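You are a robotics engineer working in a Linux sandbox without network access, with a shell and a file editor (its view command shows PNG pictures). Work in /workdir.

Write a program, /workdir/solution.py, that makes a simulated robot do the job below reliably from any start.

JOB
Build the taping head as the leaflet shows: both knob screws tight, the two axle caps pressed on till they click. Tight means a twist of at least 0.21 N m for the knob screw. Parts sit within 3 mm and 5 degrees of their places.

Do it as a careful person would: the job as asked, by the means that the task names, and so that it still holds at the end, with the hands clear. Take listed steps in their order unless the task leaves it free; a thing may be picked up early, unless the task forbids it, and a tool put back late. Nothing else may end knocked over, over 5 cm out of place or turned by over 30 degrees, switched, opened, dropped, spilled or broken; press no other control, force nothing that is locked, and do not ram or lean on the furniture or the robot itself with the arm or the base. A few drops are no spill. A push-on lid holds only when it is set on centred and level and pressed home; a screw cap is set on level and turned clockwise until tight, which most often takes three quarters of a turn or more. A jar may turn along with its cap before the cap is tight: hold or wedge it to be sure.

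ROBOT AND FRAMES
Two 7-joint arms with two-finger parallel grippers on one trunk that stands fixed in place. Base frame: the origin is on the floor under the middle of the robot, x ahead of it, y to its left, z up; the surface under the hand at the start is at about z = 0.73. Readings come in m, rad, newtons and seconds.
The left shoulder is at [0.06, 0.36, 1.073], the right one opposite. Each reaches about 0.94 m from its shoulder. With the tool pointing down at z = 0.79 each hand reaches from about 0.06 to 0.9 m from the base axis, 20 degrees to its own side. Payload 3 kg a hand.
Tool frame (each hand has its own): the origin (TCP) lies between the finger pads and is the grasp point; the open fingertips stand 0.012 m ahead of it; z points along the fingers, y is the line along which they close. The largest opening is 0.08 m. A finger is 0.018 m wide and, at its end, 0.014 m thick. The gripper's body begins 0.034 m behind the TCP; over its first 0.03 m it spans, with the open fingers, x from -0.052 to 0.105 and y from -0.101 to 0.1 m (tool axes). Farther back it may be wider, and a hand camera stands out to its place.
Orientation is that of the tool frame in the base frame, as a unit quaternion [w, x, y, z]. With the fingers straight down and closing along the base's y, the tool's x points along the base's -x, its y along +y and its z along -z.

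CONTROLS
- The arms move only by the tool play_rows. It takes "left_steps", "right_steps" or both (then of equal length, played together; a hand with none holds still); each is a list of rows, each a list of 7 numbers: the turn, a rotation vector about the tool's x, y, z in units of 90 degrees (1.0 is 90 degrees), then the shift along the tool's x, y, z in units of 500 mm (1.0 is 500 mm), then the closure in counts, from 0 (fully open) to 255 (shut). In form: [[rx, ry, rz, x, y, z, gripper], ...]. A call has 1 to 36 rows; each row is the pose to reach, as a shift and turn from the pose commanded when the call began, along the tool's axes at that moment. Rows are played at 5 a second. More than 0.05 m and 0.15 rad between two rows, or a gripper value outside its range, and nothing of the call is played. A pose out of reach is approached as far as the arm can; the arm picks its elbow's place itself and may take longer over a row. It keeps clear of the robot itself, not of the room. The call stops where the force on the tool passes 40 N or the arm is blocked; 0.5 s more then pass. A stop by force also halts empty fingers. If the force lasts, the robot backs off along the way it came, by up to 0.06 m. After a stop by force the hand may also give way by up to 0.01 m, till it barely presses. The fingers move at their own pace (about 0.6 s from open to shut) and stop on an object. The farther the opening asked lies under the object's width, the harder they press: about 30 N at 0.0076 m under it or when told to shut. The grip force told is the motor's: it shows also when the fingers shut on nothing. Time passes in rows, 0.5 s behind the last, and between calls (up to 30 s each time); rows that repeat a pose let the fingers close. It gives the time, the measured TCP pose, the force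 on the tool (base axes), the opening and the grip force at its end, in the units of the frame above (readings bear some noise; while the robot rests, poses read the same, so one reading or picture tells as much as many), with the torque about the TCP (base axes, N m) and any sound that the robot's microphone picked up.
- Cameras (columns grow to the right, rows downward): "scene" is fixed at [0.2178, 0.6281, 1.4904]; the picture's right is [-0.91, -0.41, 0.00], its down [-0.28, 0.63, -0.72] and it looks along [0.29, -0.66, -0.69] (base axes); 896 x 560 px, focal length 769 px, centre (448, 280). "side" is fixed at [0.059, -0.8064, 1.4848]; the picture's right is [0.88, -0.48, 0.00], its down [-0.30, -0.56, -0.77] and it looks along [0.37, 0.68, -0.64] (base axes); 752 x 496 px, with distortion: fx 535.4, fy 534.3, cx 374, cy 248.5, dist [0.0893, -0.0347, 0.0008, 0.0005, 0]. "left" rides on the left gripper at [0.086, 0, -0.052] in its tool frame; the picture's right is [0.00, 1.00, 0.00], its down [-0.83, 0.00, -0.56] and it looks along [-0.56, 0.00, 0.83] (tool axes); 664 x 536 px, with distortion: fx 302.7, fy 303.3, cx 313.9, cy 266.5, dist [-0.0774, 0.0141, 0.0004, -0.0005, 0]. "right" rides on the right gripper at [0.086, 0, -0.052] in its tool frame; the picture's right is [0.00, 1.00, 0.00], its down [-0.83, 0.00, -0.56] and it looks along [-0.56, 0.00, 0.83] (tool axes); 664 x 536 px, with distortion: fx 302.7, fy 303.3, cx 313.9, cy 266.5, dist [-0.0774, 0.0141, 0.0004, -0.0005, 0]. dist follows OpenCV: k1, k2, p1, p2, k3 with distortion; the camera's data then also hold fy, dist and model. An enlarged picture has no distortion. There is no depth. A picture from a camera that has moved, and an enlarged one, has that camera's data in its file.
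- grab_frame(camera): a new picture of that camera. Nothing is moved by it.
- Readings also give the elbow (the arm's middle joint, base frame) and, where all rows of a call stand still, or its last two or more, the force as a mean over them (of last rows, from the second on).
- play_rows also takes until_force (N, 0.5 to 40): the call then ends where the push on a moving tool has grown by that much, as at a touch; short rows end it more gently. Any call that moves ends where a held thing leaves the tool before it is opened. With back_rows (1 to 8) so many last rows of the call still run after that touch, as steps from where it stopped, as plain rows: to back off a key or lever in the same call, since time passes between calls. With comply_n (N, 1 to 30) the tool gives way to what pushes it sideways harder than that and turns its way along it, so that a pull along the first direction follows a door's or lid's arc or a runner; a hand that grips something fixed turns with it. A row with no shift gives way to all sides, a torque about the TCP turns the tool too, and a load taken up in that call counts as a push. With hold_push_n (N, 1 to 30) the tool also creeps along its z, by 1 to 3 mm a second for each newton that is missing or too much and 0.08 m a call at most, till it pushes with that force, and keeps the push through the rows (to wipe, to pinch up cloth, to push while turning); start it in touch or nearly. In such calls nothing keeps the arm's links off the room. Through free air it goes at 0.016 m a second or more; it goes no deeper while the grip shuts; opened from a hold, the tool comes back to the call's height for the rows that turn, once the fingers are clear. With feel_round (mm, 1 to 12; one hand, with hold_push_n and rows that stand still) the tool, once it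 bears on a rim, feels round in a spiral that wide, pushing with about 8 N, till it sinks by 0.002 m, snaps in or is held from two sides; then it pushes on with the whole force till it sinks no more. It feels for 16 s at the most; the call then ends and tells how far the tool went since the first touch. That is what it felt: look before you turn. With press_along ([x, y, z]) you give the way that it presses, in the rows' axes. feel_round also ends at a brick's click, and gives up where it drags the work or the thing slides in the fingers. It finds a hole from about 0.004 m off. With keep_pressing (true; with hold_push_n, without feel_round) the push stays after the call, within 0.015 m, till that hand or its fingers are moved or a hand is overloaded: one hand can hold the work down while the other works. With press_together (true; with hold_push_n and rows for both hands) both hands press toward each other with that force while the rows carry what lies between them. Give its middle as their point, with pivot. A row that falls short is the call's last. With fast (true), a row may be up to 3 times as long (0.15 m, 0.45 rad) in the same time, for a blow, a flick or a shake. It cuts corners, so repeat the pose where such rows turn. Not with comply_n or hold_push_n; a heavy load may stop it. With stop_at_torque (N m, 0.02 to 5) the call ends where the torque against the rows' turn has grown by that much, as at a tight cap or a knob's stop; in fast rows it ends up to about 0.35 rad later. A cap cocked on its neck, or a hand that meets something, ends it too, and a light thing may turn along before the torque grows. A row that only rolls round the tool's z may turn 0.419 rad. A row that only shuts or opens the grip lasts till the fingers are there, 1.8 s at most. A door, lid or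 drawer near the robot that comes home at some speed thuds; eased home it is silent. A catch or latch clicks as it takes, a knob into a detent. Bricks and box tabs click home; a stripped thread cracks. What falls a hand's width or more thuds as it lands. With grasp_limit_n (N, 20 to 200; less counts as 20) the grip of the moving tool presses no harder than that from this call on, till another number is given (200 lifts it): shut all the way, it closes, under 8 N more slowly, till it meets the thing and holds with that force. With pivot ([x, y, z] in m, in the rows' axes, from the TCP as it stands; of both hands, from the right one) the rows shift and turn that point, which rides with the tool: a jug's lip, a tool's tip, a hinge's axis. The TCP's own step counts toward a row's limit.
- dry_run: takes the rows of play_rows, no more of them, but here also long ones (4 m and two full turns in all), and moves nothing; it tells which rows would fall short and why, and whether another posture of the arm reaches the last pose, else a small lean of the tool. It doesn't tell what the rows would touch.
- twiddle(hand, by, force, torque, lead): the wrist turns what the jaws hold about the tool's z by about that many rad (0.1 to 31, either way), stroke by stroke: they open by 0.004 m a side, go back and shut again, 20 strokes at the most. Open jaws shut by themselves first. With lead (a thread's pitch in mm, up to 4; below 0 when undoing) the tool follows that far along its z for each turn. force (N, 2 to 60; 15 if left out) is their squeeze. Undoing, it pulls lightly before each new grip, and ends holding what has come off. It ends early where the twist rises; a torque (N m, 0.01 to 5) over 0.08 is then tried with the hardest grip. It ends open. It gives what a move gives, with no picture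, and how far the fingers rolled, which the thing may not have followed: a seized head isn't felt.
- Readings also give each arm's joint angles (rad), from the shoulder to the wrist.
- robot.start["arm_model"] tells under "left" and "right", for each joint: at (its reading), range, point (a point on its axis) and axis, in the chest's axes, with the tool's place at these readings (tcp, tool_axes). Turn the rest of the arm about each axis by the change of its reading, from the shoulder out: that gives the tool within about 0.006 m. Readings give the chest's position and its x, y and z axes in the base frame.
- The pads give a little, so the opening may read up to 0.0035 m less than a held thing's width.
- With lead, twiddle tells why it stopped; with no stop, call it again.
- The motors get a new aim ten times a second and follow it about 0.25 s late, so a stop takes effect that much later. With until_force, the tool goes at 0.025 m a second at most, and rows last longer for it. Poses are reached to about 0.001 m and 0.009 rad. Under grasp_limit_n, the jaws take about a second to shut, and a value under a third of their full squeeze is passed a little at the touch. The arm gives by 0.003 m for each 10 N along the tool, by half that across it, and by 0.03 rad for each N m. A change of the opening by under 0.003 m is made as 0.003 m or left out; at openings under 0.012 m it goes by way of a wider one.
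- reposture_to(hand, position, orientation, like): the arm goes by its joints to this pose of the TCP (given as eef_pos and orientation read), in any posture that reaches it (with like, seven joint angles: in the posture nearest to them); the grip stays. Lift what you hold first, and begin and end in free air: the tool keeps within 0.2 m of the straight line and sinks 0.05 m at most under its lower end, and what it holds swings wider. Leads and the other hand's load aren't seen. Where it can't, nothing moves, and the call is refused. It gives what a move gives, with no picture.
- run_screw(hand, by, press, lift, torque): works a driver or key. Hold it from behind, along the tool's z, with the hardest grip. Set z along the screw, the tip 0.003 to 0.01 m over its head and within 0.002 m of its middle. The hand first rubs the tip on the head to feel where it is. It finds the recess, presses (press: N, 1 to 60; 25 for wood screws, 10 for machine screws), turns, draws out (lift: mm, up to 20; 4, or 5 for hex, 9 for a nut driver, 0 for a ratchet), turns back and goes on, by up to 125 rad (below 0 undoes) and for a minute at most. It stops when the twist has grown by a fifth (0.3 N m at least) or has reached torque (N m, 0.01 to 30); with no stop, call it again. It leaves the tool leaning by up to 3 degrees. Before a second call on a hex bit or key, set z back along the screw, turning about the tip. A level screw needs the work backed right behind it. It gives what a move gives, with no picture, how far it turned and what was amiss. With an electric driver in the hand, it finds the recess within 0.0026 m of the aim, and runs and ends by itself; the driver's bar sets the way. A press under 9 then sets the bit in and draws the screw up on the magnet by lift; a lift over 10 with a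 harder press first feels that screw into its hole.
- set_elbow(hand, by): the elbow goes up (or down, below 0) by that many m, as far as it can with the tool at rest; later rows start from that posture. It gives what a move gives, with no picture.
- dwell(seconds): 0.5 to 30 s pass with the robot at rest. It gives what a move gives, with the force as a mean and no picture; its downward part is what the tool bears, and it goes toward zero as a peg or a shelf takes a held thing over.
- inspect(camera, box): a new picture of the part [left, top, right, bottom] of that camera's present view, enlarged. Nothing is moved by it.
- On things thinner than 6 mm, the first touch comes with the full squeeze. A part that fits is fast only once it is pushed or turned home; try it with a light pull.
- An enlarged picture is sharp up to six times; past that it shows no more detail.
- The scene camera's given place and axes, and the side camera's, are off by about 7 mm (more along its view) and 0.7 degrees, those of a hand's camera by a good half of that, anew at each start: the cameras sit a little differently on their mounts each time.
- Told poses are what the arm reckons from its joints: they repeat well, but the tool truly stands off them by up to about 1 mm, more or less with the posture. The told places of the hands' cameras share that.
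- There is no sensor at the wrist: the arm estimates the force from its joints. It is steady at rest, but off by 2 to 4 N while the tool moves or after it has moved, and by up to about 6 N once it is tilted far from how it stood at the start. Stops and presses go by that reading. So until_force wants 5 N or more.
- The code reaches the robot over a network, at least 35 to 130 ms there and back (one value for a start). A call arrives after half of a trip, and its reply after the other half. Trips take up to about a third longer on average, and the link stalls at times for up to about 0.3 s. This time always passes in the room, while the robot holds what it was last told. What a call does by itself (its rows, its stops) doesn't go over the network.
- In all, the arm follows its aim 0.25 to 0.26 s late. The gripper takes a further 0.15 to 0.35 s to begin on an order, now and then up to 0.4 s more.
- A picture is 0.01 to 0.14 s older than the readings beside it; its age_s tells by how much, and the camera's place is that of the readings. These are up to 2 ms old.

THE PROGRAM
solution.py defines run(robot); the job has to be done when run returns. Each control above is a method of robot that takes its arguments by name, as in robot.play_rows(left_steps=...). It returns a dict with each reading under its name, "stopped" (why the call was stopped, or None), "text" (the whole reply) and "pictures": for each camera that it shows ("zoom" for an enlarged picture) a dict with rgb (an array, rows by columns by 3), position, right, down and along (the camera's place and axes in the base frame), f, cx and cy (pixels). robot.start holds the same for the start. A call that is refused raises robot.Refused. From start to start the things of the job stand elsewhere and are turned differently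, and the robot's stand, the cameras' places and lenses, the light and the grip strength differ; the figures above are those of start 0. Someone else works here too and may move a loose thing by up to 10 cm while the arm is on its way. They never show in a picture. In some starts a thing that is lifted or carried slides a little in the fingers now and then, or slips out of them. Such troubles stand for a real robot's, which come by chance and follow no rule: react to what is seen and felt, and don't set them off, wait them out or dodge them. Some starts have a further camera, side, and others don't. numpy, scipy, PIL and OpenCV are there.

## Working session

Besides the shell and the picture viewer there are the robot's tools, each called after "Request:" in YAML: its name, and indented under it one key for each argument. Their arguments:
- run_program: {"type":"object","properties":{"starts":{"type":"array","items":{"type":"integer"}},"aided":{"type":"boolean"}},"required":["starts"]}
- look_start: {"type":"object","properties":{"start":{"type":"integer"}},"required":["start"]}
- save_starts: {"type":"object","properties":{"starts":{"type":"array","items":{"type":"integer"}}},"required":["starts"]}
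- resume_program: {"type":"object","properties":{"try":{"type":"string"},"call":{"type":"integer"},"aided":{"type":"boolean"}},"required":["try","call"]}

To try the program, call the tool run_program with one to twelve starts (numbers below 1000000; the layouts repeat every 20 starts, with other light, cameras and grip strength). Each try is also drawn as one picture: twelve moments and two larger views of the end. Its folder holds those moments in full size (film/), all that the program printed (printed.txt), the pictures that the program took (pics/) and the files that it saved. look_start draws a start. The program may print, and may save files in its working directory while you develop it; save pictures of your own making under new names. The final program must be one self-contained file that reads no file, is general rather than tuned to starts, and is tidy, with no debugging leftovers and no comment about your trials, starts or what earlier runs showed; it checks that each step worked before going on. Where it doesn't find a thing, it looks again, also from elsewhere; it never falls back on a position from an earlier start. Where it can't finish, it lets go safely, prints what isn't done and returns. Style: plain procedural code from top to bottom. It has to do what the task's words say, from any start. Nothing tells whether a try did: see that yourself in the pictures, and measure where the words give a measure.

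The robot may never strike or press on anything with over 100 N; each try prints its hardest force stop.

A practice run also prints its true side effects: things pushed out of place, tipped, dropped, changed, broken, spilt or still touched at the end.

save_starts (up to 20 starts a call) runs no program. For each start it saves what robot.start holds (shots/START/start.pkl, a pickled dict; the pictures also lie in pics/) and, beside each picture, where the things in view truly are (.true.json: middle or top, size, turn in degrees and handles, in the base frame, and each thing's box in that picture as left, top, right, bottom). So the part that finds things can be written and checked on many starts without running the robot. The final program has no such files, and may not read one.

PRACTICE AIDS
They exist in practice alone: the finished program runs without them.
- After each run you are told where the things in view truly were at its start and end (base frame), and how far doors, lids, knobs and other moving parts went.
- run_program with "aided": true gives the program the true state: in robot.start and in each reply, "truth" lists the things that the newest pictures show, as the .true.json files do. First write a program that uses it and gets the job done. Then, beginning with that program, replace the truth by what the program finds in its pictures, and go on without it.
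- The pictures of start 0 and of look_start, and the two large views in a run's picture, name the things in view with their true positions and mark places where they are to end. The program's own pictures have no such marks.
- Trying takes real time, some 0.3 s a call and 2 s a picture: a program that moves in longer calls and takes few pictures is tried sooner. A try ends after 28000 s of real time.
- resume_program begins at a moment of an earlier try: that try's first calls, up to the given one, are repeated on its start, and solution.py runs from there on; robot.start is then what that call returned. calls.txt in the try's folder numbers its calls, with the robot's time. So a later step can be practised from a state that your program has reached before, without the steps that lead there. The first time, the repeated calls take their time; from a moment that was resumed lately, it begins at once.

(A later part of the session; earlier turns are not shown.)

```bash
cd /workdir && ls && ls src && wc -l src/* && N=30 python dev/sum.py 018 | head -150
```

```text
dev
pics
runs
shots
solution.py
src
start0
10_base.py
20_vision.py
25_find.py
30_motion.py
40_plan.py
50_search.py
60_handle.py
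70_job.py
  285 src/10_base.py
  186 src/20_vision.py
  201 src/25_find.py
  197 src/30_motion.py
  245 src/40_plan.py
  166 src/50_search.py
  160 src/60_handle.py
  137 src/70_job.py
 1577 total
##### 018_start49 [542 947s] end | 
  6 wiper | [252 327s] play_rows {'until_force': 10} | stopped in row 5 (left hand): force | F [-3.2, 2.2, -0.3] M [-0.2, -0.29, 0.1] gap 0.0337 z 0.8787
  6 wiper | [253 340s] play_rows hold_push | | F [0.2, 3.0, 1.3] M [-0.23, 0.18, 0.07] gap 0.0337 z 0.7999
  11 screw | [390 514s] fit measure_thing block share 0.57 n20 d[ 0.4 0.3 -0. ] r[-0. 0. 0.1]
##### 018_start50 [657 1100s] end | 
  6 wiper | [248 322s] play_rows {'until_force': 10} | stopped in row 5 (right hand): force | F [-1.3, -1.3, -2.4] M [0.03, -0.1, -0.1] gap 0.0338 z 0.8795
  6 wiper | [249 335s] play_rows hold_push | | F [-1.3, -0.1, 1.8] M [0.0, 0.02, -0.04] gap 0.0338 z 0.8004
  10 plate | [355 467s] < grasp = False cpu0.0
  10 plate | [357 468s] > look_for (plate@[ 0.346 -0.42 0.744])
  10 plate | [358 468s] dry right right hand would fall short: row 1 (row 1: joint 4 at its end (1 is at the shoulder); short by 0.062 m and 0.0 rad; another posture of the arm reaches the last 
  10 plate | [358 468s] travel FAILED right [ 0.3829 -0.428 0.98 ]y-67t5.0 at [ 0.3435 -0.4199 0.8075]y90t0.2
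  10 plate | [359 468s] dry right right hand would fall short: row 1 (row 1: joint 4 at its end (1 is at the shoulder); short by 0.062 m and 0.0 rad; another posture of the arm reaches the last 
  10 plate | [359 468s] travel FAILED right [ 0.3829 -0.428 0.98 ]y33t5.0 at [ 0.3435 -0.4199 0.8075]y90t0.2
  10 plate | [360 468s] dry right right hand would fall short: row 1 (row 1: joint 4 at its end (1 is at the shoulder); short by 0.062 m and 0.0 rad; another posture of the arm reaches the last 
  10 plate | [360 468s] travel FAILED right [ 0.3829 -0.428 0.98 ]y-227t5.0 at [ 0.3435 -0.4199 0.8075]y90t0.2
  10 plate | [361 468s] dry right right hand would fall short: row 1 (row 1: joint 4 at its end (1 is at the shoulder); short by 0.062 m and 0.0 rad; another posture of the arm reaches the last 
  10 plate | [361 468s] travel FAILED right [ 0.34 -0.66 1.04]y0t0.0 at [ 0.3435 -0.4199 0.8075]y90t0.2
  10 plate | [363 474s] reposture_to {'hand': 'right', 'position': [0.34, -0.66, 1.04], 'orientation': [0, 0, 1, 0]} | | F [-0.9, -2.2, 0.1] M [0.23, 0.01, -0.16] gap 0.0278 z 1.0398
  10 plate | [389 502s] find plate ['[ 0.346 -0.419 0.744] 0.79/1.49 t0']
  10 plate | [392 508s] < take = False cpu3.5
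  10 plate | [408 522s] < grasp = False cpu0.0
  10 plate | [410 525s] > look_for (plate@[ 0.346 -0.42 0.744])
  10 plate | [420 542s] find plate ['[ 0.346 -0.419 0.744] 0.95/1.63 t0']
  10 plate | [423 548s] < take = False cpu1.9
  10 plate | [424 548s] dry right right hand would fall short: row 4 (row 4: joint 4 at its end (1 is at the shoulder); short by 0.074 m and 0.0 rad; another posture of the arm reaches the last 
  10 plate | [442 568s] play_rows {} | stopped in row 10 (right hand): the held thing left the tool; the commanded pose is now the measured one | F [-0.3, -0.6, -1.5] M [0.03, 0.15, -0.12] gap 0.0 z 0.8558
  10 plate | [444 571s] > look_for (plate@[ 0.346 -0.42 0.849])
  10 plate | [454 588s] find plate ['[ 0.35 -0.419 0.744] 0.95/1.63 t0']
  10 plate | [457 595s] < take = False cpu2.1
  14 cap | [651 1092s] play_rows {'until_force': 28} | heard: snap / stopped in row 5 (right hand): force | F [0.1, -0.9, -0.5] M [-0.02, 0.01, 0.11] gap 0.017 z 0.8299
##### 018_start51 [619 1115s] end | 
  2 upper bush | [138 188s] play_rows {'until_force': 10} | stopped in row 9 (left hand): force | F [0.9, 0.0, 0.4] M [0.0, 0.18, 0.0] gap 0.0288 z 0.834
  2 upper bush | [139 191s] play_rows hold_push | the left tool went since the first touch: [0.0001, 0.0003, -0.0092] hold_push | F [0.4, -1.4, 1.5] M [0.2, 0.15, 0.08] gap 0.0288 z 0.8189
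  6 wiper | [247 327s] play_rows {'until_force': 10} | stopped in row 5 (left hand): force | F [1.9, 0.8, 0.9] M [0.03, 0.12, -0.03] gap 0.0332 z 0.8802
  6 wiper | [248 335s] play_rows hold_push | the left tool went since the first touch: [-0.0005, 0.001, -0.0791] | F [0.4, -0.3, 3.0] M [0.15, 0.12, -0.03] gap 0.0332 z 0.8011
  7 chute | [266 357s] play_rows {} | stopped in row 4 (left hand): the held thing left the tool; the commanded pose is now the measured one | F [1.3, 0.0, -1.0] M [0.03, 0.14, 0.04] gap 0.0 z 0.8293
  7 chute | [268 360s] > look_for (chute@[0.377 0.046 0.805])
  7 chute | [278 380s] find chute ['[0.378 0.047 0.763] 0.82/1.48 t0']
  7 chute | [281 386s] < take = False cpu2.2
  9 sleeve | [348 475s] play_rows {} | stopped in row 6 (left hand): the held thing left the tool; the commanded pose is now the measured one | F [-0.3, -1.5, -0.3] M [0.14, 0.03, 0.01] gap 0.0 z 0.8548
  9 sleeve | [350 478s] > look_for (sleeve@[0.639 0.372 0.83 ])
  9 sleeve | [359 493s] find sleeve ['[0.642 0.375 0.763] 0.69/1.17 t0']
  9 sleeve | [362 498s] < take = False cpu0.7
  13 cap | [585 1071s] play_rows {'until_force': 28} | heard: snap / stopped in row 5 (right hand): force | F [1.6, 0.1, 1.1] M [0.12, -0.07, 0.03] gap 0.017 z 0.831
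##### 018_start52 [906 1557s] end | 
  1 press | [109 147s] fit measure_thing press share 0.11 n192 d[1.5 3.7 0. ] r[-0. -0. 0.4]
  1 press | [111 150s] > look_for (press@[0.617 0.251 0.759])
  1 press | [120 166s] find press ['[0.584 0.303 0.758] 0.88/1.59 t0', '[0.583 0.301 0.751] 0.35/0.98 t90']
  1 press | [123 171s] < take = False cpu1.1
  6 wiper | [283 368s] play_rows {'until_force': 10} | stopped in row 5 (right hand): force | F [-1.9, -2.4, 2.1] M [0.22, -0.12, -0.07] gap 0.0331 z 0.8807
  6 wiper | [284 378s] play_rows hold_push | the right tool went since the first touch: [-0.0003, -0.0009, -0.0797] | F [0.3, -2.1, 0.4] M [0.1, -0.07, 0.05] gap 0.0331 z 0.8007
  9 sleeve | [355 464s] play_rows {} | heard: thud / stopped in row 14 (right hand): the held thing left the tool; the commanded pose is now the measured one | F [-0.7, -0.3, 0.0] M [0.04, -0.03, 0.01] gap 0.0 z 0.9191
  9 sleeve | [357 466s] > look_for (sleeve@[0.502 0.216 0.893])
  9 sleeve | [368 486s] find sleeve ['[0.455 0.234 0.742] 0.52/1.23 t90']
  9 sleeve | [371 492s] fit measure_thing sleeve share 0.62 n129 d[-0.6 -1.1 -0.1] r[-0. -0. 2.2]
  9 sleeve | [374 496s] fit measure_thing sleeve share 0.43 n129 d[ 0.3 0.6 -0. ] r[ 0. -0. 1.9]
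  9 sleeve | [400 523s] find sleeve ['[0.455 0.234 0.741] 0.53/1.19 t90']
  9 sleeve | [405 535s] fit measure_thing sleeve share 0.64 n129 d[-0.1 -0.8 -0.1] r[-0. -0. 2.1]
  9 sleeve | [408 539s] fit measure_thing sleeve share 0.43 n129 d[ 0.7 1. -0.1] r[-0. 0. 1.9]
  9 sleeve | [434 568s] find sleeve ['[0.454 0.23 0.74 ] 0.44/1.09 t90', '[ 0.567 -0.385 0.772] 0.33/0.71 t90']
  9 sleeve | [439 581s] < take = False cpu9.4
  9 sleeve | [463 613s] fit measure_thing sleeve share 0.93 n142 d[4.3 2.5 0. ] r[-0. -0. -0.7]
  9 sleeve | [487 645s] fit measure_thing sleeve share 0.60 n135 d[-1.8 3.5 -0.1] r[ 0. -0. -1.9]
  9 sleeve | [487 645s] > look_for (sleeve@[0.431 0.311 0.764])
  9 sleeve | [496 660s] find sleeve ['[0.431 0.311 0.764] 0.73/1.19 t0']
  11 screw | [578 769s] fit measure_thing block share 0.54 n19 d[ 0.2 -0.2 0. ] r[0. 0. 0.1]
  11 screw | [579 771s] > look_for (block@[ 0.615 -0.339 0.745])
  11 screw | [591 793s] find block ['[ 0.614 -0.341 0.743] 0.98/1.51 t0']
  11 screw | [602 812s] fit measure_thing block share 0.49 n18 d[2. 2. 0.] r[0. 0. 0.1]
  11 screw | [603 814s] > look_for (block@[ 0.614 -0.341 0.743])
  11 screw | [615 836s] find block ['[ 0.614 -0.341 0.744] 0.97/1.51 t0']
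  11 screw | [626 855s] fit measure_thing block share 0.57 n20 d[2. 1.6 0. ] r[0. 0. 0.]
  11 screw | [629 858s] fit measure_thing block share 0.31 n11 d[-0.1 -1.4 0.1] r[-0. -0. -0.3]
  11 screw | [630 860s] > look_for (block@[ 0.616 -0.339 0.744])
  11 screw | [642 884s] find block ['[ 0.614 -0.34 0.744] 0.96/1.50 t0']
  ... 44
##### 018_start53 [566 975s] end | 
##### 018_start54 [570 1014s] end | 
  2 upper bush | [139 188s] play_rows {'until_force': 10} | stopped in row 8 (left hand): force | F [-1.0, 0.3, 2.7] M [0.01, -0.15, 0.18] gap 0.0285 z 0.8337
  2 upper bush | [140 191s] play_rows hold_push | the left tool went since the first touch: [-0.0003, 0.0002, -0.0146] hold_push | F [1.8, 1.1, 2.5] M [-0.02, 0.19, 0.06] gap 0.0285 z 0.8191
  12 screw | [453 729s] fit measure_thing screw share 0.99 n134 d[ 2.5 4.1 -0.2] r[-0. -0. 11.5]
##### 018_start55 [610 1109s] end | 
  0 lower bush | [75 114s] play_rows {} | stopped in row 11 (left hand): the held thing left the tool; the commanded pose is now the measured one | F [1.4, -2.3, 0.0] M [0.3, 0.13, -0.09] gap 0.0 z 0.871
  0 lower bush | [77 116s] > look_for (lower bush@[ 0.428 -0.111 0.862])
  0 lower bush | [86 130s] find lower bush ['[ 0.427 -0.113 0.739] 0.80/1.71 t0', '[ 0.427 -0.116 0.739] 0.47/1.12 t119', '[ 0.428 -0.112 0.737] 0.41/1.07 t180']
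  0 lower bush | [89 137s] < take = False cpu2.4
  0 lower bush | [112 161s] play_rows {'until_force': 10} | stopped in row 5 (left hand): force | F [1.4, -3.3, -0.6] M [0.34, 0.2, 0.18] gap 0.0148 z 0.8415
  0 lower bush | [113 177s] play_rows hold_push | the left tool went since the first touch: [-0.0028, 0.0011, 0.0] / stops so far: 1, the hardest at 40 N hold_push | F [1.9, -0.2, 2.3] M [-0.07, 0.25, -0.09] gap 0.0144 z 0.7909
  1 press | [128 194s] play_rows {'until_force': 10} | stops so far: 1, the hardest at 40 N | F [1.9, -3.6, 1.9] M [0.23, 0.23, -0.14] gap 0.0594 z 0.7796
  1 press | [140 214s] play_rows {'until_force': 10} | stops so far: 1, the hardest at 40 N | F [1.8, -1.9, 0.4] M [0.25, 0.2, 0.3] gap 0.0468 z 0.7986
  2 upper bush | [155 228s] play_rows {'until_force': 10} | stops so far: 1, the hardest at 40 N | F [0.9, -1.0, 1.4] M [0.13, 0.03, 0.21] gap 0.0418 z 0.7547
  2 upper bush | [167 243s] play_rows {'until_force': 10} | stops so far: 1, the hardest at 40 N | F [1.9, -2.0, 3.1] M [0.22, 0.08, -0.08] gap 0.0284 z 0.8195
  3 guide | [182 258s] play_rows {'until_force': 10} | stops so far: 1, the hardest at 40 N | F [2.3, 0.2, 1.0] M [-0.04, 0.43, 0.05] gap 0.0367 z 0.7867
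  3 guide | [194 276s] play_rows {'until_force': 10} | stops so far: 1, the hardest at 40 N | F [2.0, -1.5, 1.4] M [0.29, 0.32, -0.03] gap 0.023 z 0.8006
  4 guide | [209 291s] play_rows {'until_force': 10} | stops so far: 1, the hardest at 40 N | F [2.7, -0.2, 0.4] M [0.05, 0.25, 0.05] gap 0.036 z 0.7867
  4 guide | [221 309s] play_rows {'until_force': 10} | stops so far: 1, the hardest at 40 N | F [3.1, -2.5, 1.4] M [0.35, 0.29, 0.08] gap 0.0234 z 0.8007
  5 guide | [239 336s] play_rows {'until_force': 10} | stops so far: 1, the hardest at 40 N | F [0.0, 2.0, 2.0] M [-0.17, 0.08, 0.11] gap 0.0356 z 0.788
  5 guide | [251 354s] play_rows {'until_force': 10} | stops so far: 1, the hardest at 40 N | F [-1.7, 0.8, 1.8] M [0.0, -0.16, 0.15] gap 0.023 z 0.8012
  6 wiper | [268 376s] play_rows {'until_force': 10} | stops so far: 1, the hardest at 40 N | F [1.9, -2.4, 1.5] M [0.11, 0.27, -0.11] gap 0.0464 z 0.7869
  6 wiper | [280 395s] play_rows {'until_force': 10} | stops so far: 1, the hardest at 40 N | F [2.5, -1.6, 0.9] M [0.08, 0.28, -0.01] gap 0.0335 z 0.8
  7 chute | [295 411s] play_rows {'until_force': 10} | stops so far: 1, the hardest at 40 N | F [0.4, -2.4, 1.0] M [0.1, 0.09, -0.03] gap 0.0328 z 0.7862
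  7 chute | [307 432s] play_rows {'until_force': 10} | stops so far: 1, the hardest at 40 N | F [1.5, -1.6, 0.3] M [0.15, 0.06, -0.2] gap 0.0209 z 0.7998
  8 sleeve | [322 448s] play_rows {'until_force': 10} | stops so far: 1, the hardest at 40 N | F [1.3, -2.3, 2.0] M [0.16, 0.11, -0.07] gap 0.0338 z 0.7886
  8 sleeve | [334 465s] play_rows {'until_force': 10} | stops so far: 1, the hardest at 40 N | F [2.2, -1.2, 2.2] M [0.14, 0.29, 0.08] gap 0.0212 z 0.8024
  9 sleeve | [351 490s] play_rows {'until_force': 10} | stops so far: 1, the hardest at 40 N | F [-0.1, 1.7, 1.8] M [-0.21, -0.04, 0.11] gap 0.0331 z 0.79
  9 sleeve | [363 508s] play_rows {'until_force': 10} | stops so far: 1, the hardest at 40 N | F [0.0, 1.7, 2.7] M [-0.23, -0.12, 0.06] gap 0.0212 z 0.8038
  10 plate | [386 542s] play_rows {'until_force': 10} | stops so far: 1, the hardest at 40 N | F [1.5, -1.2, 2.7] M [0.0, 0.24, 0.17] gap 0.0274 z 0.7503
  10 plate | [388 545s] play_rows {} | stops so far: 1, the hardest at 40 N / stopped in row 5 (left hand): the held thing left the tool; the commanded pose is now the measured one | F [0.6, -2.7, -0.7] M [0.21, 0.1, 0.01] gap 0.0 z 0.8086
  10 plate | [390 548s] > look_for (plate@[ 0.317 -0.287 0.803])
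  10 plate | [401 570s] find plate ['[ 0.316 -0.285 0.744] 0.92/1.65 t0']
  10 plate | [404 576s] < take = False cpu1.5
  10 plate | [423 603s] play_rows {'until_force': 10} | stops so far: 1, the hardest at 40 N | F [1.8, -1.7, 2.8] M [0.17, 0.31, -0.02] gap 0.0281 z 0.7498
  ... 51
##### 018_start56 [671 1196s] end | 
  2 upper bush | [132 184s] play_rows {} | heard: thud / stopped in row 6 (left hand): the held thing left the tool; the commanded pose is now the measured one | F [1.6, -0.2, 0.6] M [0.07, 0.14, 0.05] gap 0.0 z 0.8862
  2 upper bush | [132 184s] travel FAILED left [ 0.5628 -0.1304 0.8864]y-59t10.3 at [ 0.5325 -0.0543 0.8863]y-71t10.1
  2 upper bush | [132 184s] < put = None cpu0.0
  2 upper bush | [134 187s] > look_for (upper bush@[ 0.533 -0.055 0.872])
  2 upper bush | [143 201s] find upper bush ['[ 0.442 -0.03 0.741] 0.85/1.59 t62', '[ 0.447 -0.029 0.737] 0.53/1.27 t0', '[ 0.446 -0.029 0.75 ] 0.42/1.18 t180', '[ 0.446 -0.028 0.75 ] 0.44/1.12 t62', '[ 0.443 -0.031 0.742] 0.35/1.10 t180']
  2 upper bush | [183 258s] play_rows {} | stopped in row 6 (left hand): the held thing left the tool; the commanded pose is now the measured one | F [-1.3, 2.0, 0.9] M [-0.1, -0.24, -0.1] gap 0.0 z 0.8109
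  2 upper bush | [185 261s] > look_for (upper bush@[ 0.442 -0.031 0.802])
  2 upper bush | [195 280s] find upper bush ['[ 0.446 -0.042 0.739] 0.85/1.76 t0', '[ 0.446 -0.042 0.752] 0.44/1.34 t180', '[ 0.446 -0.042 0.744] 0.53/1.22 t0', '[ 0.45 -0.042 0.751] 0.40/1.03 t61', '[ 0.449 -0.042 0.744] 0.41/0.95 t61']
  2 upper bush | [198 286s] < take = False cpu2.3
  8 sleeve | [373 501s] play_rows {} | stopped in row 6 (left hand): the held thing left the tool; the commanded pose is now the measured one | F [-1.2, 1.1, 0.0] M [-0.1, -0.21, 0.05] gap 0.0 z 0.8552
  8 sleeve | [375 504s] > look_for (sleeve@[0.568 0.163 0.831])
  8 sleeve | [384 519s] find sleeve ['[0.525 0.163 0.741] 0.53/1.24 t90']
  8 sleeve | [387 525s] < take = False cpu1.2
##### 018_start57 [556 1012s] end | 
   | [65 92s] fit measure_thing block share 0.25 n175 d[-0.5 -3.9 -0.1] r[-0. -0. 0.4]
   | [68 98s] fit measure_thing block share 0.22 n166 d[-0.8 1.3 0. ] r[-0. -0. 0.5]
   | [73 105s] fit measure_thing block share 1.00 n174 d[4.2 0.4 0.3] r[ 0. -0.1 -7.5]
  1 press | [126 181s] play_rows {'until_force': 10} | stopped in row 26 (right hand): force | F [0.4, -0.9, -1.1] M [-0.05, 0.05, -0.08] gap 0.0468 z 0.8097
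  1 press | [127 199s] play_rows hold_push | the right tool went since the first touch: [-0.001, -0.0017, 0.0] | F [3.3, 6.7, 6.3] M [0.13, -0.03, -0.04] gap 0.0468 z 0.7988
  14 cap | [550 1001s] play_rows {'until_force': 28} | heard: snap / stopped in row 5 (left hand): force | F [0.6, -1.0, 1.1] M [0.15, 0.09, -0.05] gap 0.0166 z 0.8342
##### 018_start58 [535 946s] end | 
  12 screw | [470 738s] play_rows {'until_force': 10} | stops so far: 1, the hardest at 40 N / stopped in row 9 (right hand): the force on the tool passed its limit at 40 N (the readings are from after the stop); the commanded pose is now the 
  12 screw | [471 802s] twiddle {'hand': 'right', 'by': 31, 'torque': 0.34, 'lead': 1.25} | stops so far: 1, the hardest at 40 N / fingers rolled: 18.326 / strokes: 7 | F [-0.9, 2.8, -2.5] M [-0.27, -0.13, -0.02] gap 0.0414 z 0.8407
  12 screw | [472 862s] twiddle {'hand': 'right', 'by': 31, 'torque': 0.34, 'lead': 1.25} | stops so far: 1, the hardest at 40 N / fingers rolled: 11.275 / strokes: 6 / stopped: the twist at the wrist rose to the torque asked for | F [-0.1, 1.
  12 screw | [473 876s] twiddle {'hand': 'right', 'by': 2, 'torque': 0.34, 'lead': 1.25} | stops so far: 1, the hardest at 40 N / fingers rolled: 0.017 / strokes: 2 / stopped: the twist at the wrist rose to the torque asked for | F [0.9, 0.9, 
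  13 cap | [488 890s] play_rows {'until_force': 10} | stops so far: 1, the hardest at 40 N | F [-2.0, 1.2, -0.2] M [-0.09, -0.15, 0.03] gap 0.0295 z 0.7453
  13 cap | [500 902s] play_rows {'until_force': 10} | stops so far: 1, the hardest at 40 N | F [-0.7, 0.7, 0.9] M [-0.07, 0.02, -0.1] gap 0.0167 z 0.8351
  13 cap | [501 904s] play_rows {'until_force': 28} | heard: snap / stops so far: 1, the hardest at 40 N | F [-7.1, -8.4, 22.4] M [-0.22, 0.23, -0.17] gap 0.0167 z 0.8315
  14 cap | [516 920s] play_rows {'until_force': 10} | stops so far: 1, the hardest at 40 N | F [-1.9, 0.9, -0.2] M [0.04, -0.09, -0.12] gap 0.0296 z 0.7459
  14 cap | [528 934s] play_rows {'until_force': 10} | stops so far: 1, the hardest at 40 N | F [-1.8, 1.7, -0.6] M [-0.28, -0.11, -0.13] gap 0.0169 z 0.8363
  14 cap | [529 936s] play_rows {'until_force': 28} | heard: snap / stops so far: 1, the hardest at 40 N / stopped in row 5 (right hand): force | F [-2.0, 1.4, -0.2] M [-0.1, -0.21, -0.27] gap 0.0169 z 0.8323
##### 018_start59 [591 1066s] end | 
   | [63 82s] > take left cap@[ 0.586 -0.133 0.739] [ 0. -0. 0.0145]y0t0.0
  1 press | [136 194s] play_rows {'until_force': 10} | stopped in row 27 (left hand): force | F [0.6, 0.4, 1.6] M [0.06, 0.14, 0.06] gap 0.0476 z 0.8105
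  1 press | [137 212s] play_rows hold_push | the left tool went since the first touch: [-0.004, 0.0005, 0.0005] | F [10.6, -2.9, 7.7] M [-0.12, -0.01, 0.07] gap 0.0476 z 0.7991
##### 018_start60 [573 1041s] end | 
```

```bash
cd /workdir && cat src/10_base.py src/20_vision.py
```

```text
"""Builds the taping head of the leaflet.

The parts are found and measured by fitting edge models to the pictures of the
hand cameras. Every part is looked at before it is taken, again in the fingers
over its seat, and once more after it has been let go.
Poses are 4 x 4 matrices in metres; the models are written in millimetres.
"""
import itertools
import re

import cv2
import numpy as np
from scipy.optimize import least_squares
from scipy.spatial import cKDTree
from scipy.spatial.transform import Rotation

MM = 0.001
DEG = np.pi / 180
TABLE_Z = 0.73
HANDS = ("left", "right")
UP = np.array([0.0, 0.0, 1.0])


# ---------------------------------------------------------------- geometry

def pose(position=(0, 0, 0), rotation=np.eye(3)):
    T = np.eye(4)
    T[:3, :3] = rotation
    T[:3, 3] = position
    return T


def turn(axes, angles):
    return Rotation.from_euler(axes, angles).as_matrix()


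def twist(x):
    return pose(x[:3], Rotation.from_rotvec(x[3:]).as_matrix())


def untwist(T):
    return np.r_[T[:3, 3], Rotation.from_matrix(T[:3, :3]).as_rotvec()]


def inv(T):
    return pose(-T[:3, :3].T @ T[:3, 3], T[:3, :3].T)


def carry(T, points):
    return np.asarray(points, float) @ T[:3, :3].T + T[:3, 3]


def raised(T, height):
    return pose(height * UP) @ T


def norm(a):
    return np.linalg.norm(a, axis=-1)


def unit(a):
    return a / np.maximum(norm(a), 1e-12)[..., None]


def wrap(angle):
    return (angle + np.pi) % (2 * np.pi) - np.pi


def heading(vector):
    return np.arctan2(vector[..., 1], vector[..., 0])


def lean(T):
    """Angle between the z axis of a pose and the vertical, up or down."""
    return np.arccos(np.minimum(1.0, np.abs(T[..., 2, 2])))


def pointing(yaw, tilt=0.0):
    """Tool rotation with the fingers down; a positive tilt lifts the camera."""
    return turn("ZY", [yaw, np.pi + tilt])


# ------------------------------------------------------------------ models
# A piece is (edges, planes). A row of edges holds a point, the edge's
# direction, the normals of the two faces that meet there, and its type.

SMOOTH, CREASE, BORE = 0, 1, 2


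def circle(radius, z, at=(0, 0), sides=32):
    a = np.arange(sides) * 2 * np.pi / sides
    return np.c_[at[0] + radius * np.cos(a), at[1] + radius * np.sin(a), np.full(sides, z)]


def rounded(length, width, radius, z, at=(0, 0), steps=4):
    corners = []
    for k, (sx, sy) in enumerate([(1, 1), (-1, 1), (-1, -1), (1, -1)]):
        a = np.linspace(k, k + 1, steps) * np.pi / 2
        corners.append(np.c_[at[0] + sx * (length / 2 - radius) + radius * np.cos(a),
                             at[1] + sy * (width / 2 - radius) + radius * np.sin(a), np.full(steps, z)])
    return np.vstack(corners)


def edge_points(a, b, face_a, face_b, step):
    a, b, face_a, face_b = (q.reshape(-1, 3) for q in (a, b, face_a, face_b))
    counts = np.maximum(1, np.round(norm(b - a) / step)).astype(int)
    i = np.repeat(np.arange(len(a)), counts)
    along = np.concatenate([(np.arange(n) + 0.5) / n for n in counts])[:, None]
    kind = np.where((face_a * face_b).sum(1) < np.cos(40 * DEG), CREASE, SMOOTH)
    return np.c_[a[i] + along * (b - a)[i], unit(b - a)[i], face_a[i], face_b[i], kind[i]]


def solid(rings, step=3.0):
    """Convex body through level rings of points, from bottom to top."""
    rings = np.array(rings, float)
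    following = np.roll(rings, -1, 1)
    sides = unit(np.cross(following[:-1] - rings[:-1], rings[1:] - rings[:-1]))
    lid = np.broadcast_to(UP, sides[:1].shape)
    faces = np.concatenate([-lid, sides, lid])
    edges = np.vstack([edge_points(rings, following, faces[:-1], faces[1:], step),
                       edge_points(rings[:-1], rings[1:], np.roll(sides, 1, 1), sides, step)])
    offsets = np.r_[(sides * rings[:-1]).sum(2).ravel(), -rings[0, 0, 2], rings[-1, 0, 2]]
    return edges, np.c_[np.vstack([sides.reshape(-1, 3), -UP, UP]), offsets]


def lathe(profile, at=(0, 0), sides=32, step=3.0):
    return solid([circle(r, z, at, sides) for r, z in profile], step)


def slab(length, width, radius, bottom, top, at=(0, 0), step=4.0):
    return solid([rounded(length, width, radius, z, at) for z in (bottom, top)], step)


def bore(radius, z, at=(0, 0), facing=1):
    points = circle(radius, z, at, 20)
    normal = np.broadcast_to(facing * UP, points.shape)
    along = unit(np.cross(UP, points - [*at, z]))
    return np.c_[points, along, normal, normal, np.full(len(points), BORE)], None


def tube(radius, height, hole):
    profile = [(radius - 0.8, 0), (radius, 0.8), (radius, height - 0.8), (radius - 0.8, height)]
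    return [lathe(profile), bore(hole, height - 1.5), bore(hole, 1.5, facing=-1)]


def skin(edges, planes):
    """Points all over a piece: its edges, and a grid on its top face."""
    low, high = edges[:, :3].min(0), edges[:, :3].max(0)
    x, y = np.meshgrid(np.arange(low[0], high[0], 8.0), np.arange(low[1], high[1], 8.0))
    grid = np.c_[x.ravel(), y.ravel(), np.full(x.size, high[2])]
    grid = grid[(grid @ planes[:, :3].T <= planes[:, 3] + 0.01).all(1)]
    points = np.vstack([edges[:, :3], grid])
    return points[np.unique(np.round(points / 4), axis=0, return_index=True)[1]]


def bounded(edges, planes, points):
    low, high = edges[:, :3].min(0), edges[:, :3].max(0)
    return {"edges": edges, "planes": planes, "skin": points, "middle": (low + high) / 2,
            "radius": norm(edges[:, :3] - (low + high) / 2).max(), "height": high[2]}


def model(*pieces):
    edges = np.vstack([e for e, _ in pieces])
    edges[:, :3] *= MM
    bodies = [(e, p) for e, p in pieces if p is not None]
    return bounded(edges, [p * [1, 1, 1, MM] for _, p in bodies], np.vstack([skin(e, p) for e, p in bodies]) * MM)


def joined(base, part, shift):
    """One model of two, with the second one shifted. The room under it, out of reach from above, counts as filled."""
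    edges = part["edges"] + np.r_[shift, np.zeros(10)]
    planes = [np.c_[p[:, :3], p[:, 3] + p[:, :3] @ shift] for p in part["planes"]]
    foot = part["skin"][part["skin"][:, 2] < MM] + shift
    skirt = [foot - depth * UP for depth in np.arange(0.012, shift[2] - 0.01, 0.012)]
    return bounded(np.vstack([base["edges"], edges]), base["planes"] + planes,
                   np.vstack([base["skin"], part["skin"] + shift, *skirt]))


GUIDE_PINS = [(-88, 42), (-12, 44), (-56, -6)]
CHUTE_PINS = [(-20, -46), (16, -46)]
PRESS_PIN = (44, 10)
WIPER_PIN = (92, -38)
PINS = GUIDE_PINS + CHUTE_PINS + [PRESS_PIN, WIPER_PIN]
POSTS = [(-98, -48), (98, 48)]
BLOCK_HOLES = [(-32, 0), (32, 0)]
HANDLE = (-10, -2)
DECK, POST_TOP, PIN_TOP, PLATE_TOP, BLOCK_TOP = 12, 79.5, 95, 85, 30
SHANK = 12
CHUTE_OUTLINE = [(-29, -9), (29, -9)] + [(x, 12 - 9.6 * (x / 29) ** 2) for x in np.linspace(29, -29, 9)]

MODELS = {
    "frame": model(slab(230, 130, 12, 4, DECK),
                   *[lathe([(4, DECK), (4, PIN_TOP - 1.6), (2.4, PIN_TOP)], p, 16, 6) for p in PINS],
                   *[lathe([(7, DECK), (7, POST_TOP)], p, 24, 6) for p in POSTS]),
    "plate": model(slab(230, 130, 12, 0, 5), slab(44, 16, 3, 5, 30, HANDLE, 3),
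                   *[bore(4.9, 5, p) for p in PINS + POSTS]),
    "block": model(slab(108, 44, 4, 0, BLOCK_TOP), *[bore(4.7, BLOCK_TOP - 1, p) for p in BLOCK_HOLES]),
    "easel": model(slab(293, 412, 1, -12, 0, step=8)),
    "guide": model(*tube(12, 66, 4.4)),
    "wiper": model(*tube(17, 66, 4.4)),
    "press": model(*tube(24, 57, 8.4)),
    "sleeve": model(*tube(11, 68, 7.45)),
    "lower bush": model(lathe([(14.2, 0), (15, 0.8), (15, 4.2), (14.2, 5)]),
                        lathe([(7.9, 5), (7.9, 17.2), (7.1, 18)]), bore(4.4, 16.8), bore(4.4, 1.2, facing=-1)),
    "upper bush": model(lathe([(14.2, 13), (15, 13.8), (15, 17.2), (14.2, 18)]),
                        lathe([(7.1, 0), (7.9, 0.8), (7.9, 13)]), bore(4.4, 16.8), bore(4.4, 1.2, facing=-1)),
    "chute": model(solid([np.c_[CHUTE_OUTLINE, np.full(11, z)] for z in (0, 66)]),
                   *[bore(4.45, z, (x, 0), f) for x in (-18, 18) for z, f in ((64.7, 1), (1.3, -1))]),
    "screw": model(lathe([(3.6, 0), (3.6, SHANK)], sides=16, step=2), lathe([(8, SHANK), (8, 21.5)], step=2),
                   lathe([(12.3, 21.5), (13.8, 23), (13.8, 33.5), (12.3, 35)], step=2)),
    "cap": model(lathe([(9, 0), (9, 13), (6, 16)], step=2)),
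}

NAMES = {"head": "head frame", "plate": "cover plate", "block": "screw block", "guide": "guide roller",
         "wiper": "wiper roller", "press": "press roller", "sleeve": "spacer sleeve", "chute": "tape chute",
         "lower bush": "lower flanged bush", "upper bush": "upper flanged bush", "screw": "knob screw",
         "cap": "axle cap", "easel": "leaflet"}

# Boxes that enclose the hand, in its tool frame: low corner, high corner.
HAND_BOXES = [((-21, -102, -128), (21, 102, -34)),
              ((-53, -18, -82), (-21, 18, -42)),
              ((73, -16, -84), (108, 16, -47)),
              ((21, -8, -100), (80, 8, -64)),
              ((-46, -46, -160), (46, 46, -95)),
              ((-56, -56, -290), (56, 56, -150))]
FINGER_BOXES = [((-9, 0, -10), (9, 15, 12)), ((-10, 3, -18), (10, 21, -10)), ((-11, 8, -34), (11, 27, -18))]


def hand_boxes(opening):
    """Low and high corners of the six finger boxes and of the hand's other boxes."""
    finger = np.array(FINGER_BOXES) * MM + [0, opening / 2, 0]
    return np.concatenate([finger, np.sort(finger * [1, -1, 1], axis=1), np.array(HAND_BOXES) * MM])


# ------------------------------------------------------------------- state

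ARMS = {}      # per hand: tool pose, opening, camera mount, what it holds and how
THINGS = []    # per thing: kind and pose; a fitted part becomes a piece of the head
SOUNDS = []    # what the microphone has picked up
TABLE = {}     # the area of the table that things may be put down on


class Trouble(Exception):
    """The job cannot go on."""


def things(kind):
    return [thing for thing in THINGS if thing["kind"] == kind]


def without(*left_out):
    return [thing for thing in THINGS if not any(thing is other for other in left_out)]


def head():
    return things("head")[0]


def is_covered():
    """Whether the plate, whose handle stands over the pins, is on the head."""
    return bool(MODELS["head"]["height"] > (PIN_TOP + 10) * MM)


def follow():
    """Lets held things follow the hand."""
    for arm in ARMS.values():
        if arm["held"]:
            arm["held"]["T"] = arm["tool"] @ inv(arm["grip"])


def skin_of(thing):
    return carry(thing["T"], MODELS[thing["kind"]]["skin"])


def middle(thing):
    return carry(thing["T"], MODELS[thing["kind"]]["middle"])


def tilt_of(T):
    """Degrees by which a thing is tipped from standing upright."""
    return np.arccos(np.clip(T[2, 2], -1, 1)) / DEG


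def upright(T):
    return tilt_of(T) < 20


# ---------------------------------------------------------------- pictures

CAMERA_ON_TOOL = pose([0.0864, 0, -0.0528], turn("YZ", [-34.216 * DEG, np.pi / 2]))


def told_tool(picture):
    axes = Rotation.from_matrix(np.array([picture["right"], picture["down"], picture["along"]]).T)
    return pose(picture["position"], axes.as_matrix()) @ inv(CAMERA_ON_TOOL)


def intrinsics(picture):
    return np.array([[picture["f"], 0, picture["cx"] - 0.5],
                     [0, picture.get("fy", picture["f"]), picture["cy"] - 0.5], [0, 0, 1]])


def make_view(hand, picture, opening):
    K, image = intrinsics(picture), picture["rgb"]
    if picture.get("dist") is not None:
        image = cv2.undistort(image, K, np.asarray(picture["dist"], float))
    image = cv2.GaussianBlur(image.astype(np.float32), (0, 0), 0.8)
    grain = np.median(norm(image[::4, 2::4] - image[::4, :-2:4])) / 2
    return {"hand": hand, "image": image, "K": K, "tool": told_tool(picture), "opening": opening,
            "faint": max(2.5, 2.5 * grain)}


def camera(view):
    return view["tool"] @ ARMS[view["hand"]]["mount"]


def project(view, points):
    x = carry(inv(camera(view)), points) @ view["K"].T
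    return x[..., :2] / np.maximum(x[..., 2:], 1e-3)


def zoom_box(hand, points, margin):
    """Box of the hand camera's picture that holds these points with a margin round them."""
    arm = ARMS[hand]
    x = carry(inv(arm["tool"] @ arm["mount"]), points)
    x[:, 2] = np.maximum(x[:, 2], 0.03)
    x[:, :2] = np.clip(x[:, :2], -1.3 * x[:, 2:], 1.3 * x[:, 2:])
    uv = cv2.projectPoints(x, np.zeros(3), np.zeros(3), arm["K"], arm["dist"])[0][:, 0]
    size = arm["size"]
    low, high = np.clip(uv.min(0), 0, size), np.clip(uv.max(0), 0, size)
    extent = high - low + 2 * margin * arm["K"][0, 0] / x[:, 2].mean()
    half = size / 2 * np.clip((extent / size).max(), 1 / 6, 1)
    centre = np.clip((low + high) / 2, half, size - half)
    return [int(v) for v in (*(centre - half), *(centre + half))]


def look(robot, hand, points=None, margin=0.012):
    """A picture from the hand's camera, enlarged on the points if any are given."""
    arm = ARMS[hand]
    if points is None:
        picture = robot.grab_frame(camera=hand)["pictures"][hand]
    else:
        picture = robot.inspect(camera=hand, box=zoom_box(hand, points, margin))["pictures"]["zoom"]
    view = make_view(hand, picture, arm["opening"])
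    arm["trim"] = inv(arm["told"]) @ view["tool"]
    arm["tool"] = view["tool"]
    follow()
    if arm["held"]:
        view["load"] = arm["held"], dict(arm["held"])
    return view


# ------------------------------------------------------------ edge fitting

def behind(points, eye, bodies, slack=0.3 * MM):
    """Which points are hidden from the eye by one of the convex bodies."""
    hidden = np.zeros(len(points), bool)
    for planes in bodies:
        a = points @ planes[:, :3].T - planes[:, 3] + slack
        b = planes[:, :3] @ eye - planes[:, 3] + slack
        t = a / np.where(a == b, 1e-12, a - b)
        enter = np.where((a > 0) & (b <= 0), t, 0).max(1)
        leave = np.where((a <= 0) & (b > 0), t, 1).min(1)
        hidden |= (enter < leave) & ~((a > 0) & (b > 0)).any(1)
    return hidden


def covered(points, view, others):
    """Which points the fingers or other things hide, or the picture leaves out."""
    eye = camera(view)[:3, 3]
    uv = project(view, points)
    hidden = ((uv < 6) | (uv > np.array(view["image"].shape[1::-1]) - 7)).any(1)
    boxes = [np.c_[np.vstack([-np.eye(3), np.eye(3)]), np.r_[-low, high]]
             for low, high in hand_boxes(view["opening"])[:7]]
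    back = inv(view["tool"])
    hidden |= behind(carry(back, points), carry(back, eye), boxes, -0.5 * MM)
    rays = unit(points - eye)
    held, as_held = view.get("load", (None, None))
    for thing in (as_held if other is held else other for other in others):
        shape, back = MODELS[thing["kind"]], inv(thing["T"])
        near = np.nonzero(~hidden & (norm(np.cross(rays, middle(thing) - eye)) < shape["radius"]))[0]
        if len(near):
            hidden[near] = behind(carry(back, points[near]), carry(back, eye), shape["planes"], -0.2 * MM)
    return hidden


def visible_edges(kind, T, view, others):
    shape = MODELS[kind]
    edges = shape["edges"]
    eye = carry(inv(T), camera(view)[:3, 3])
    rays = eye - edges[:, :3]
    front_a, front_b = (edges[:, 6:9] * rays).sum(1) > 0, (edges[:, 9:12] * rays).sum(1) > 0
    keep = (front_a != front_b) | (front_a & front_b & (edges[:, 12] != SMOOTH))
    edges, rays = edges[keep], unit(rays[keep])
    lifted = edges[:, :3] + 0.004 * rays * (edges[:, 12:] == BORE)
    keep = ~behind(lifted, eye, shape["planes"])
    keep[keep] = ~covered(carry(T, lifted[keep]), view, others)
    return edges[keep]


def find_edges(view, points, directions, reach):
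    """Searches the picture across model edges.

    Gives, for each point, the direction in space across its edge, how far that
    way the picture's edge lies, its strength, and the size of a pixel there.
    """
    C = camera(view)
    uv = project(view, points)
    along = unit(project(view, points + 1e-4 * directions) - uv)
    across = along[:, ::-1] * [1, -1]
    normal = unit(np.cross(points - C[:3, 3], directions))
    gain = ((project(view, points + 1e-4 * normal) - uv) * across).sum(1) / 1e-4
    span = max(1.5, reach * np.median(np.abs(gain)))
    steps = np.arange(-np.ceil(1.5 * span) - 1, np.ceil(1.5 * span) + 1.1, 0.5)
    line = uv[:, None] + steps[None, :, None] * across[:, None]
    profile = sum(cv2.remap(view["image"], (line + k * along[:, None]).astype(np.float32), None,
                            cv2.INTER_LINEAR, borderMode=cv2.BORDER_REPLICATE) for k in (-1.5, 0, 1.5)) / 3
    slope = norm(profile[:, 2:] - profile[:, :-2])
    before, here, after, steps = slope[:, :-2], slope[:, 1:-1], slope[:, 2:], steps[2:-2]
    peaks = (here >= after) & (here > before) & (here > view["faint"])
    merit = peaks * np.sqrt(here) * np.exp(-0.5 * (steps / span) ** 2)
    best = np.arange(len(points)), merit.argmax(1)
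    bend = np.minimum(before[best] - 2 * here[best] + after[best], -1e-6)
    shift = steps[best[1]] + 0.5 * np.clip(0.5 * (before[best] - after[best]) / bend, -1, 1)
    return normal, shift / gain, here[best] * peaks[best] / view["faint"], 1 / np.abs(gain)


def measure(T, edges, views, reach):
    """find_edges over several views, with the points in front."""
    found = []
    for view, e in zip(views, edges):
        if len(e):
            points = carry(T, e[:, :3])
            found.append((points, *find_edges(view, points, e[:, 3:6] @ T[:3, :3].T, reach)))
    return [np.concatenate(column) for column in zip(*found)]


def support(kind, T, views, others=()):
    """Share of the model's visible edge points that the pictures show; a few points count for little."""
    edges = [visible_edges(kind, T, view, others) for view in views]
    count = sum(len(e) for e in edges)
    if not count:
        return 0.0
    _, _, offset, strength, pixel = measure(T, edges, views, 0.4 * MM)
    return np.sum((strength > 0) & (np.abs(offset) < np.maximum(0.5 * MM, 0.9 * pixel))) / max(count, 35)


def fit(kind, start, views, freedom, reach, others=(), axes=np.eye(3)):
    """Pose that lays the model's edges on the pictures', and its support.

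    freedom: how far the pose may stray from the start, along and about the
    axes, in mm and degrees. reach: how far off the edges are first sought, in mm.
    """
    freedom = np.asarray(freedom, float) * np.repeat([MM, DEG], 3)
    pivot = pose(carry(start, MODELS[kind]["middle"]), axes)
    x, T = np.zeros(6), start
    for reach in np.geomspace(reach, 0.5, int(2.5 * np.log(reach / 0.5)) + 2) * MM:
        edges = [visible_edges(kind, T, view, others) for view in views]
        if sum(len(e) for e in edges) < 8:
            return T, 0.0
        points, normal, offset, strength, pixel = measure(T, edges, views, reach)
        arms = points - carry(T, MODELS[kind]["middle"])
        J = np.c_[normal @ axes, np.cross(arms, normal) @ axes] * freedom
        sigma = np.maximum(0.5 * pixel, max(0.12 * MM, 0.4 * reach))
        step = np.zeros(6)
        for _ in range(6):
            weight = np.minimum(strength / 4, 1) / (sigma ** 2 + (offset - J @ step) ** 2) / 4
            step = np.linalg.solve(J.T @ (J * weight[:, None]) + np.eye(6), J.T @ (weight * offset) - x)
        x = x + step
        T = pivot @ twist(x * freedom) @ inv(pivot) @ start
    return T, support(kind, T, views, others)
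```

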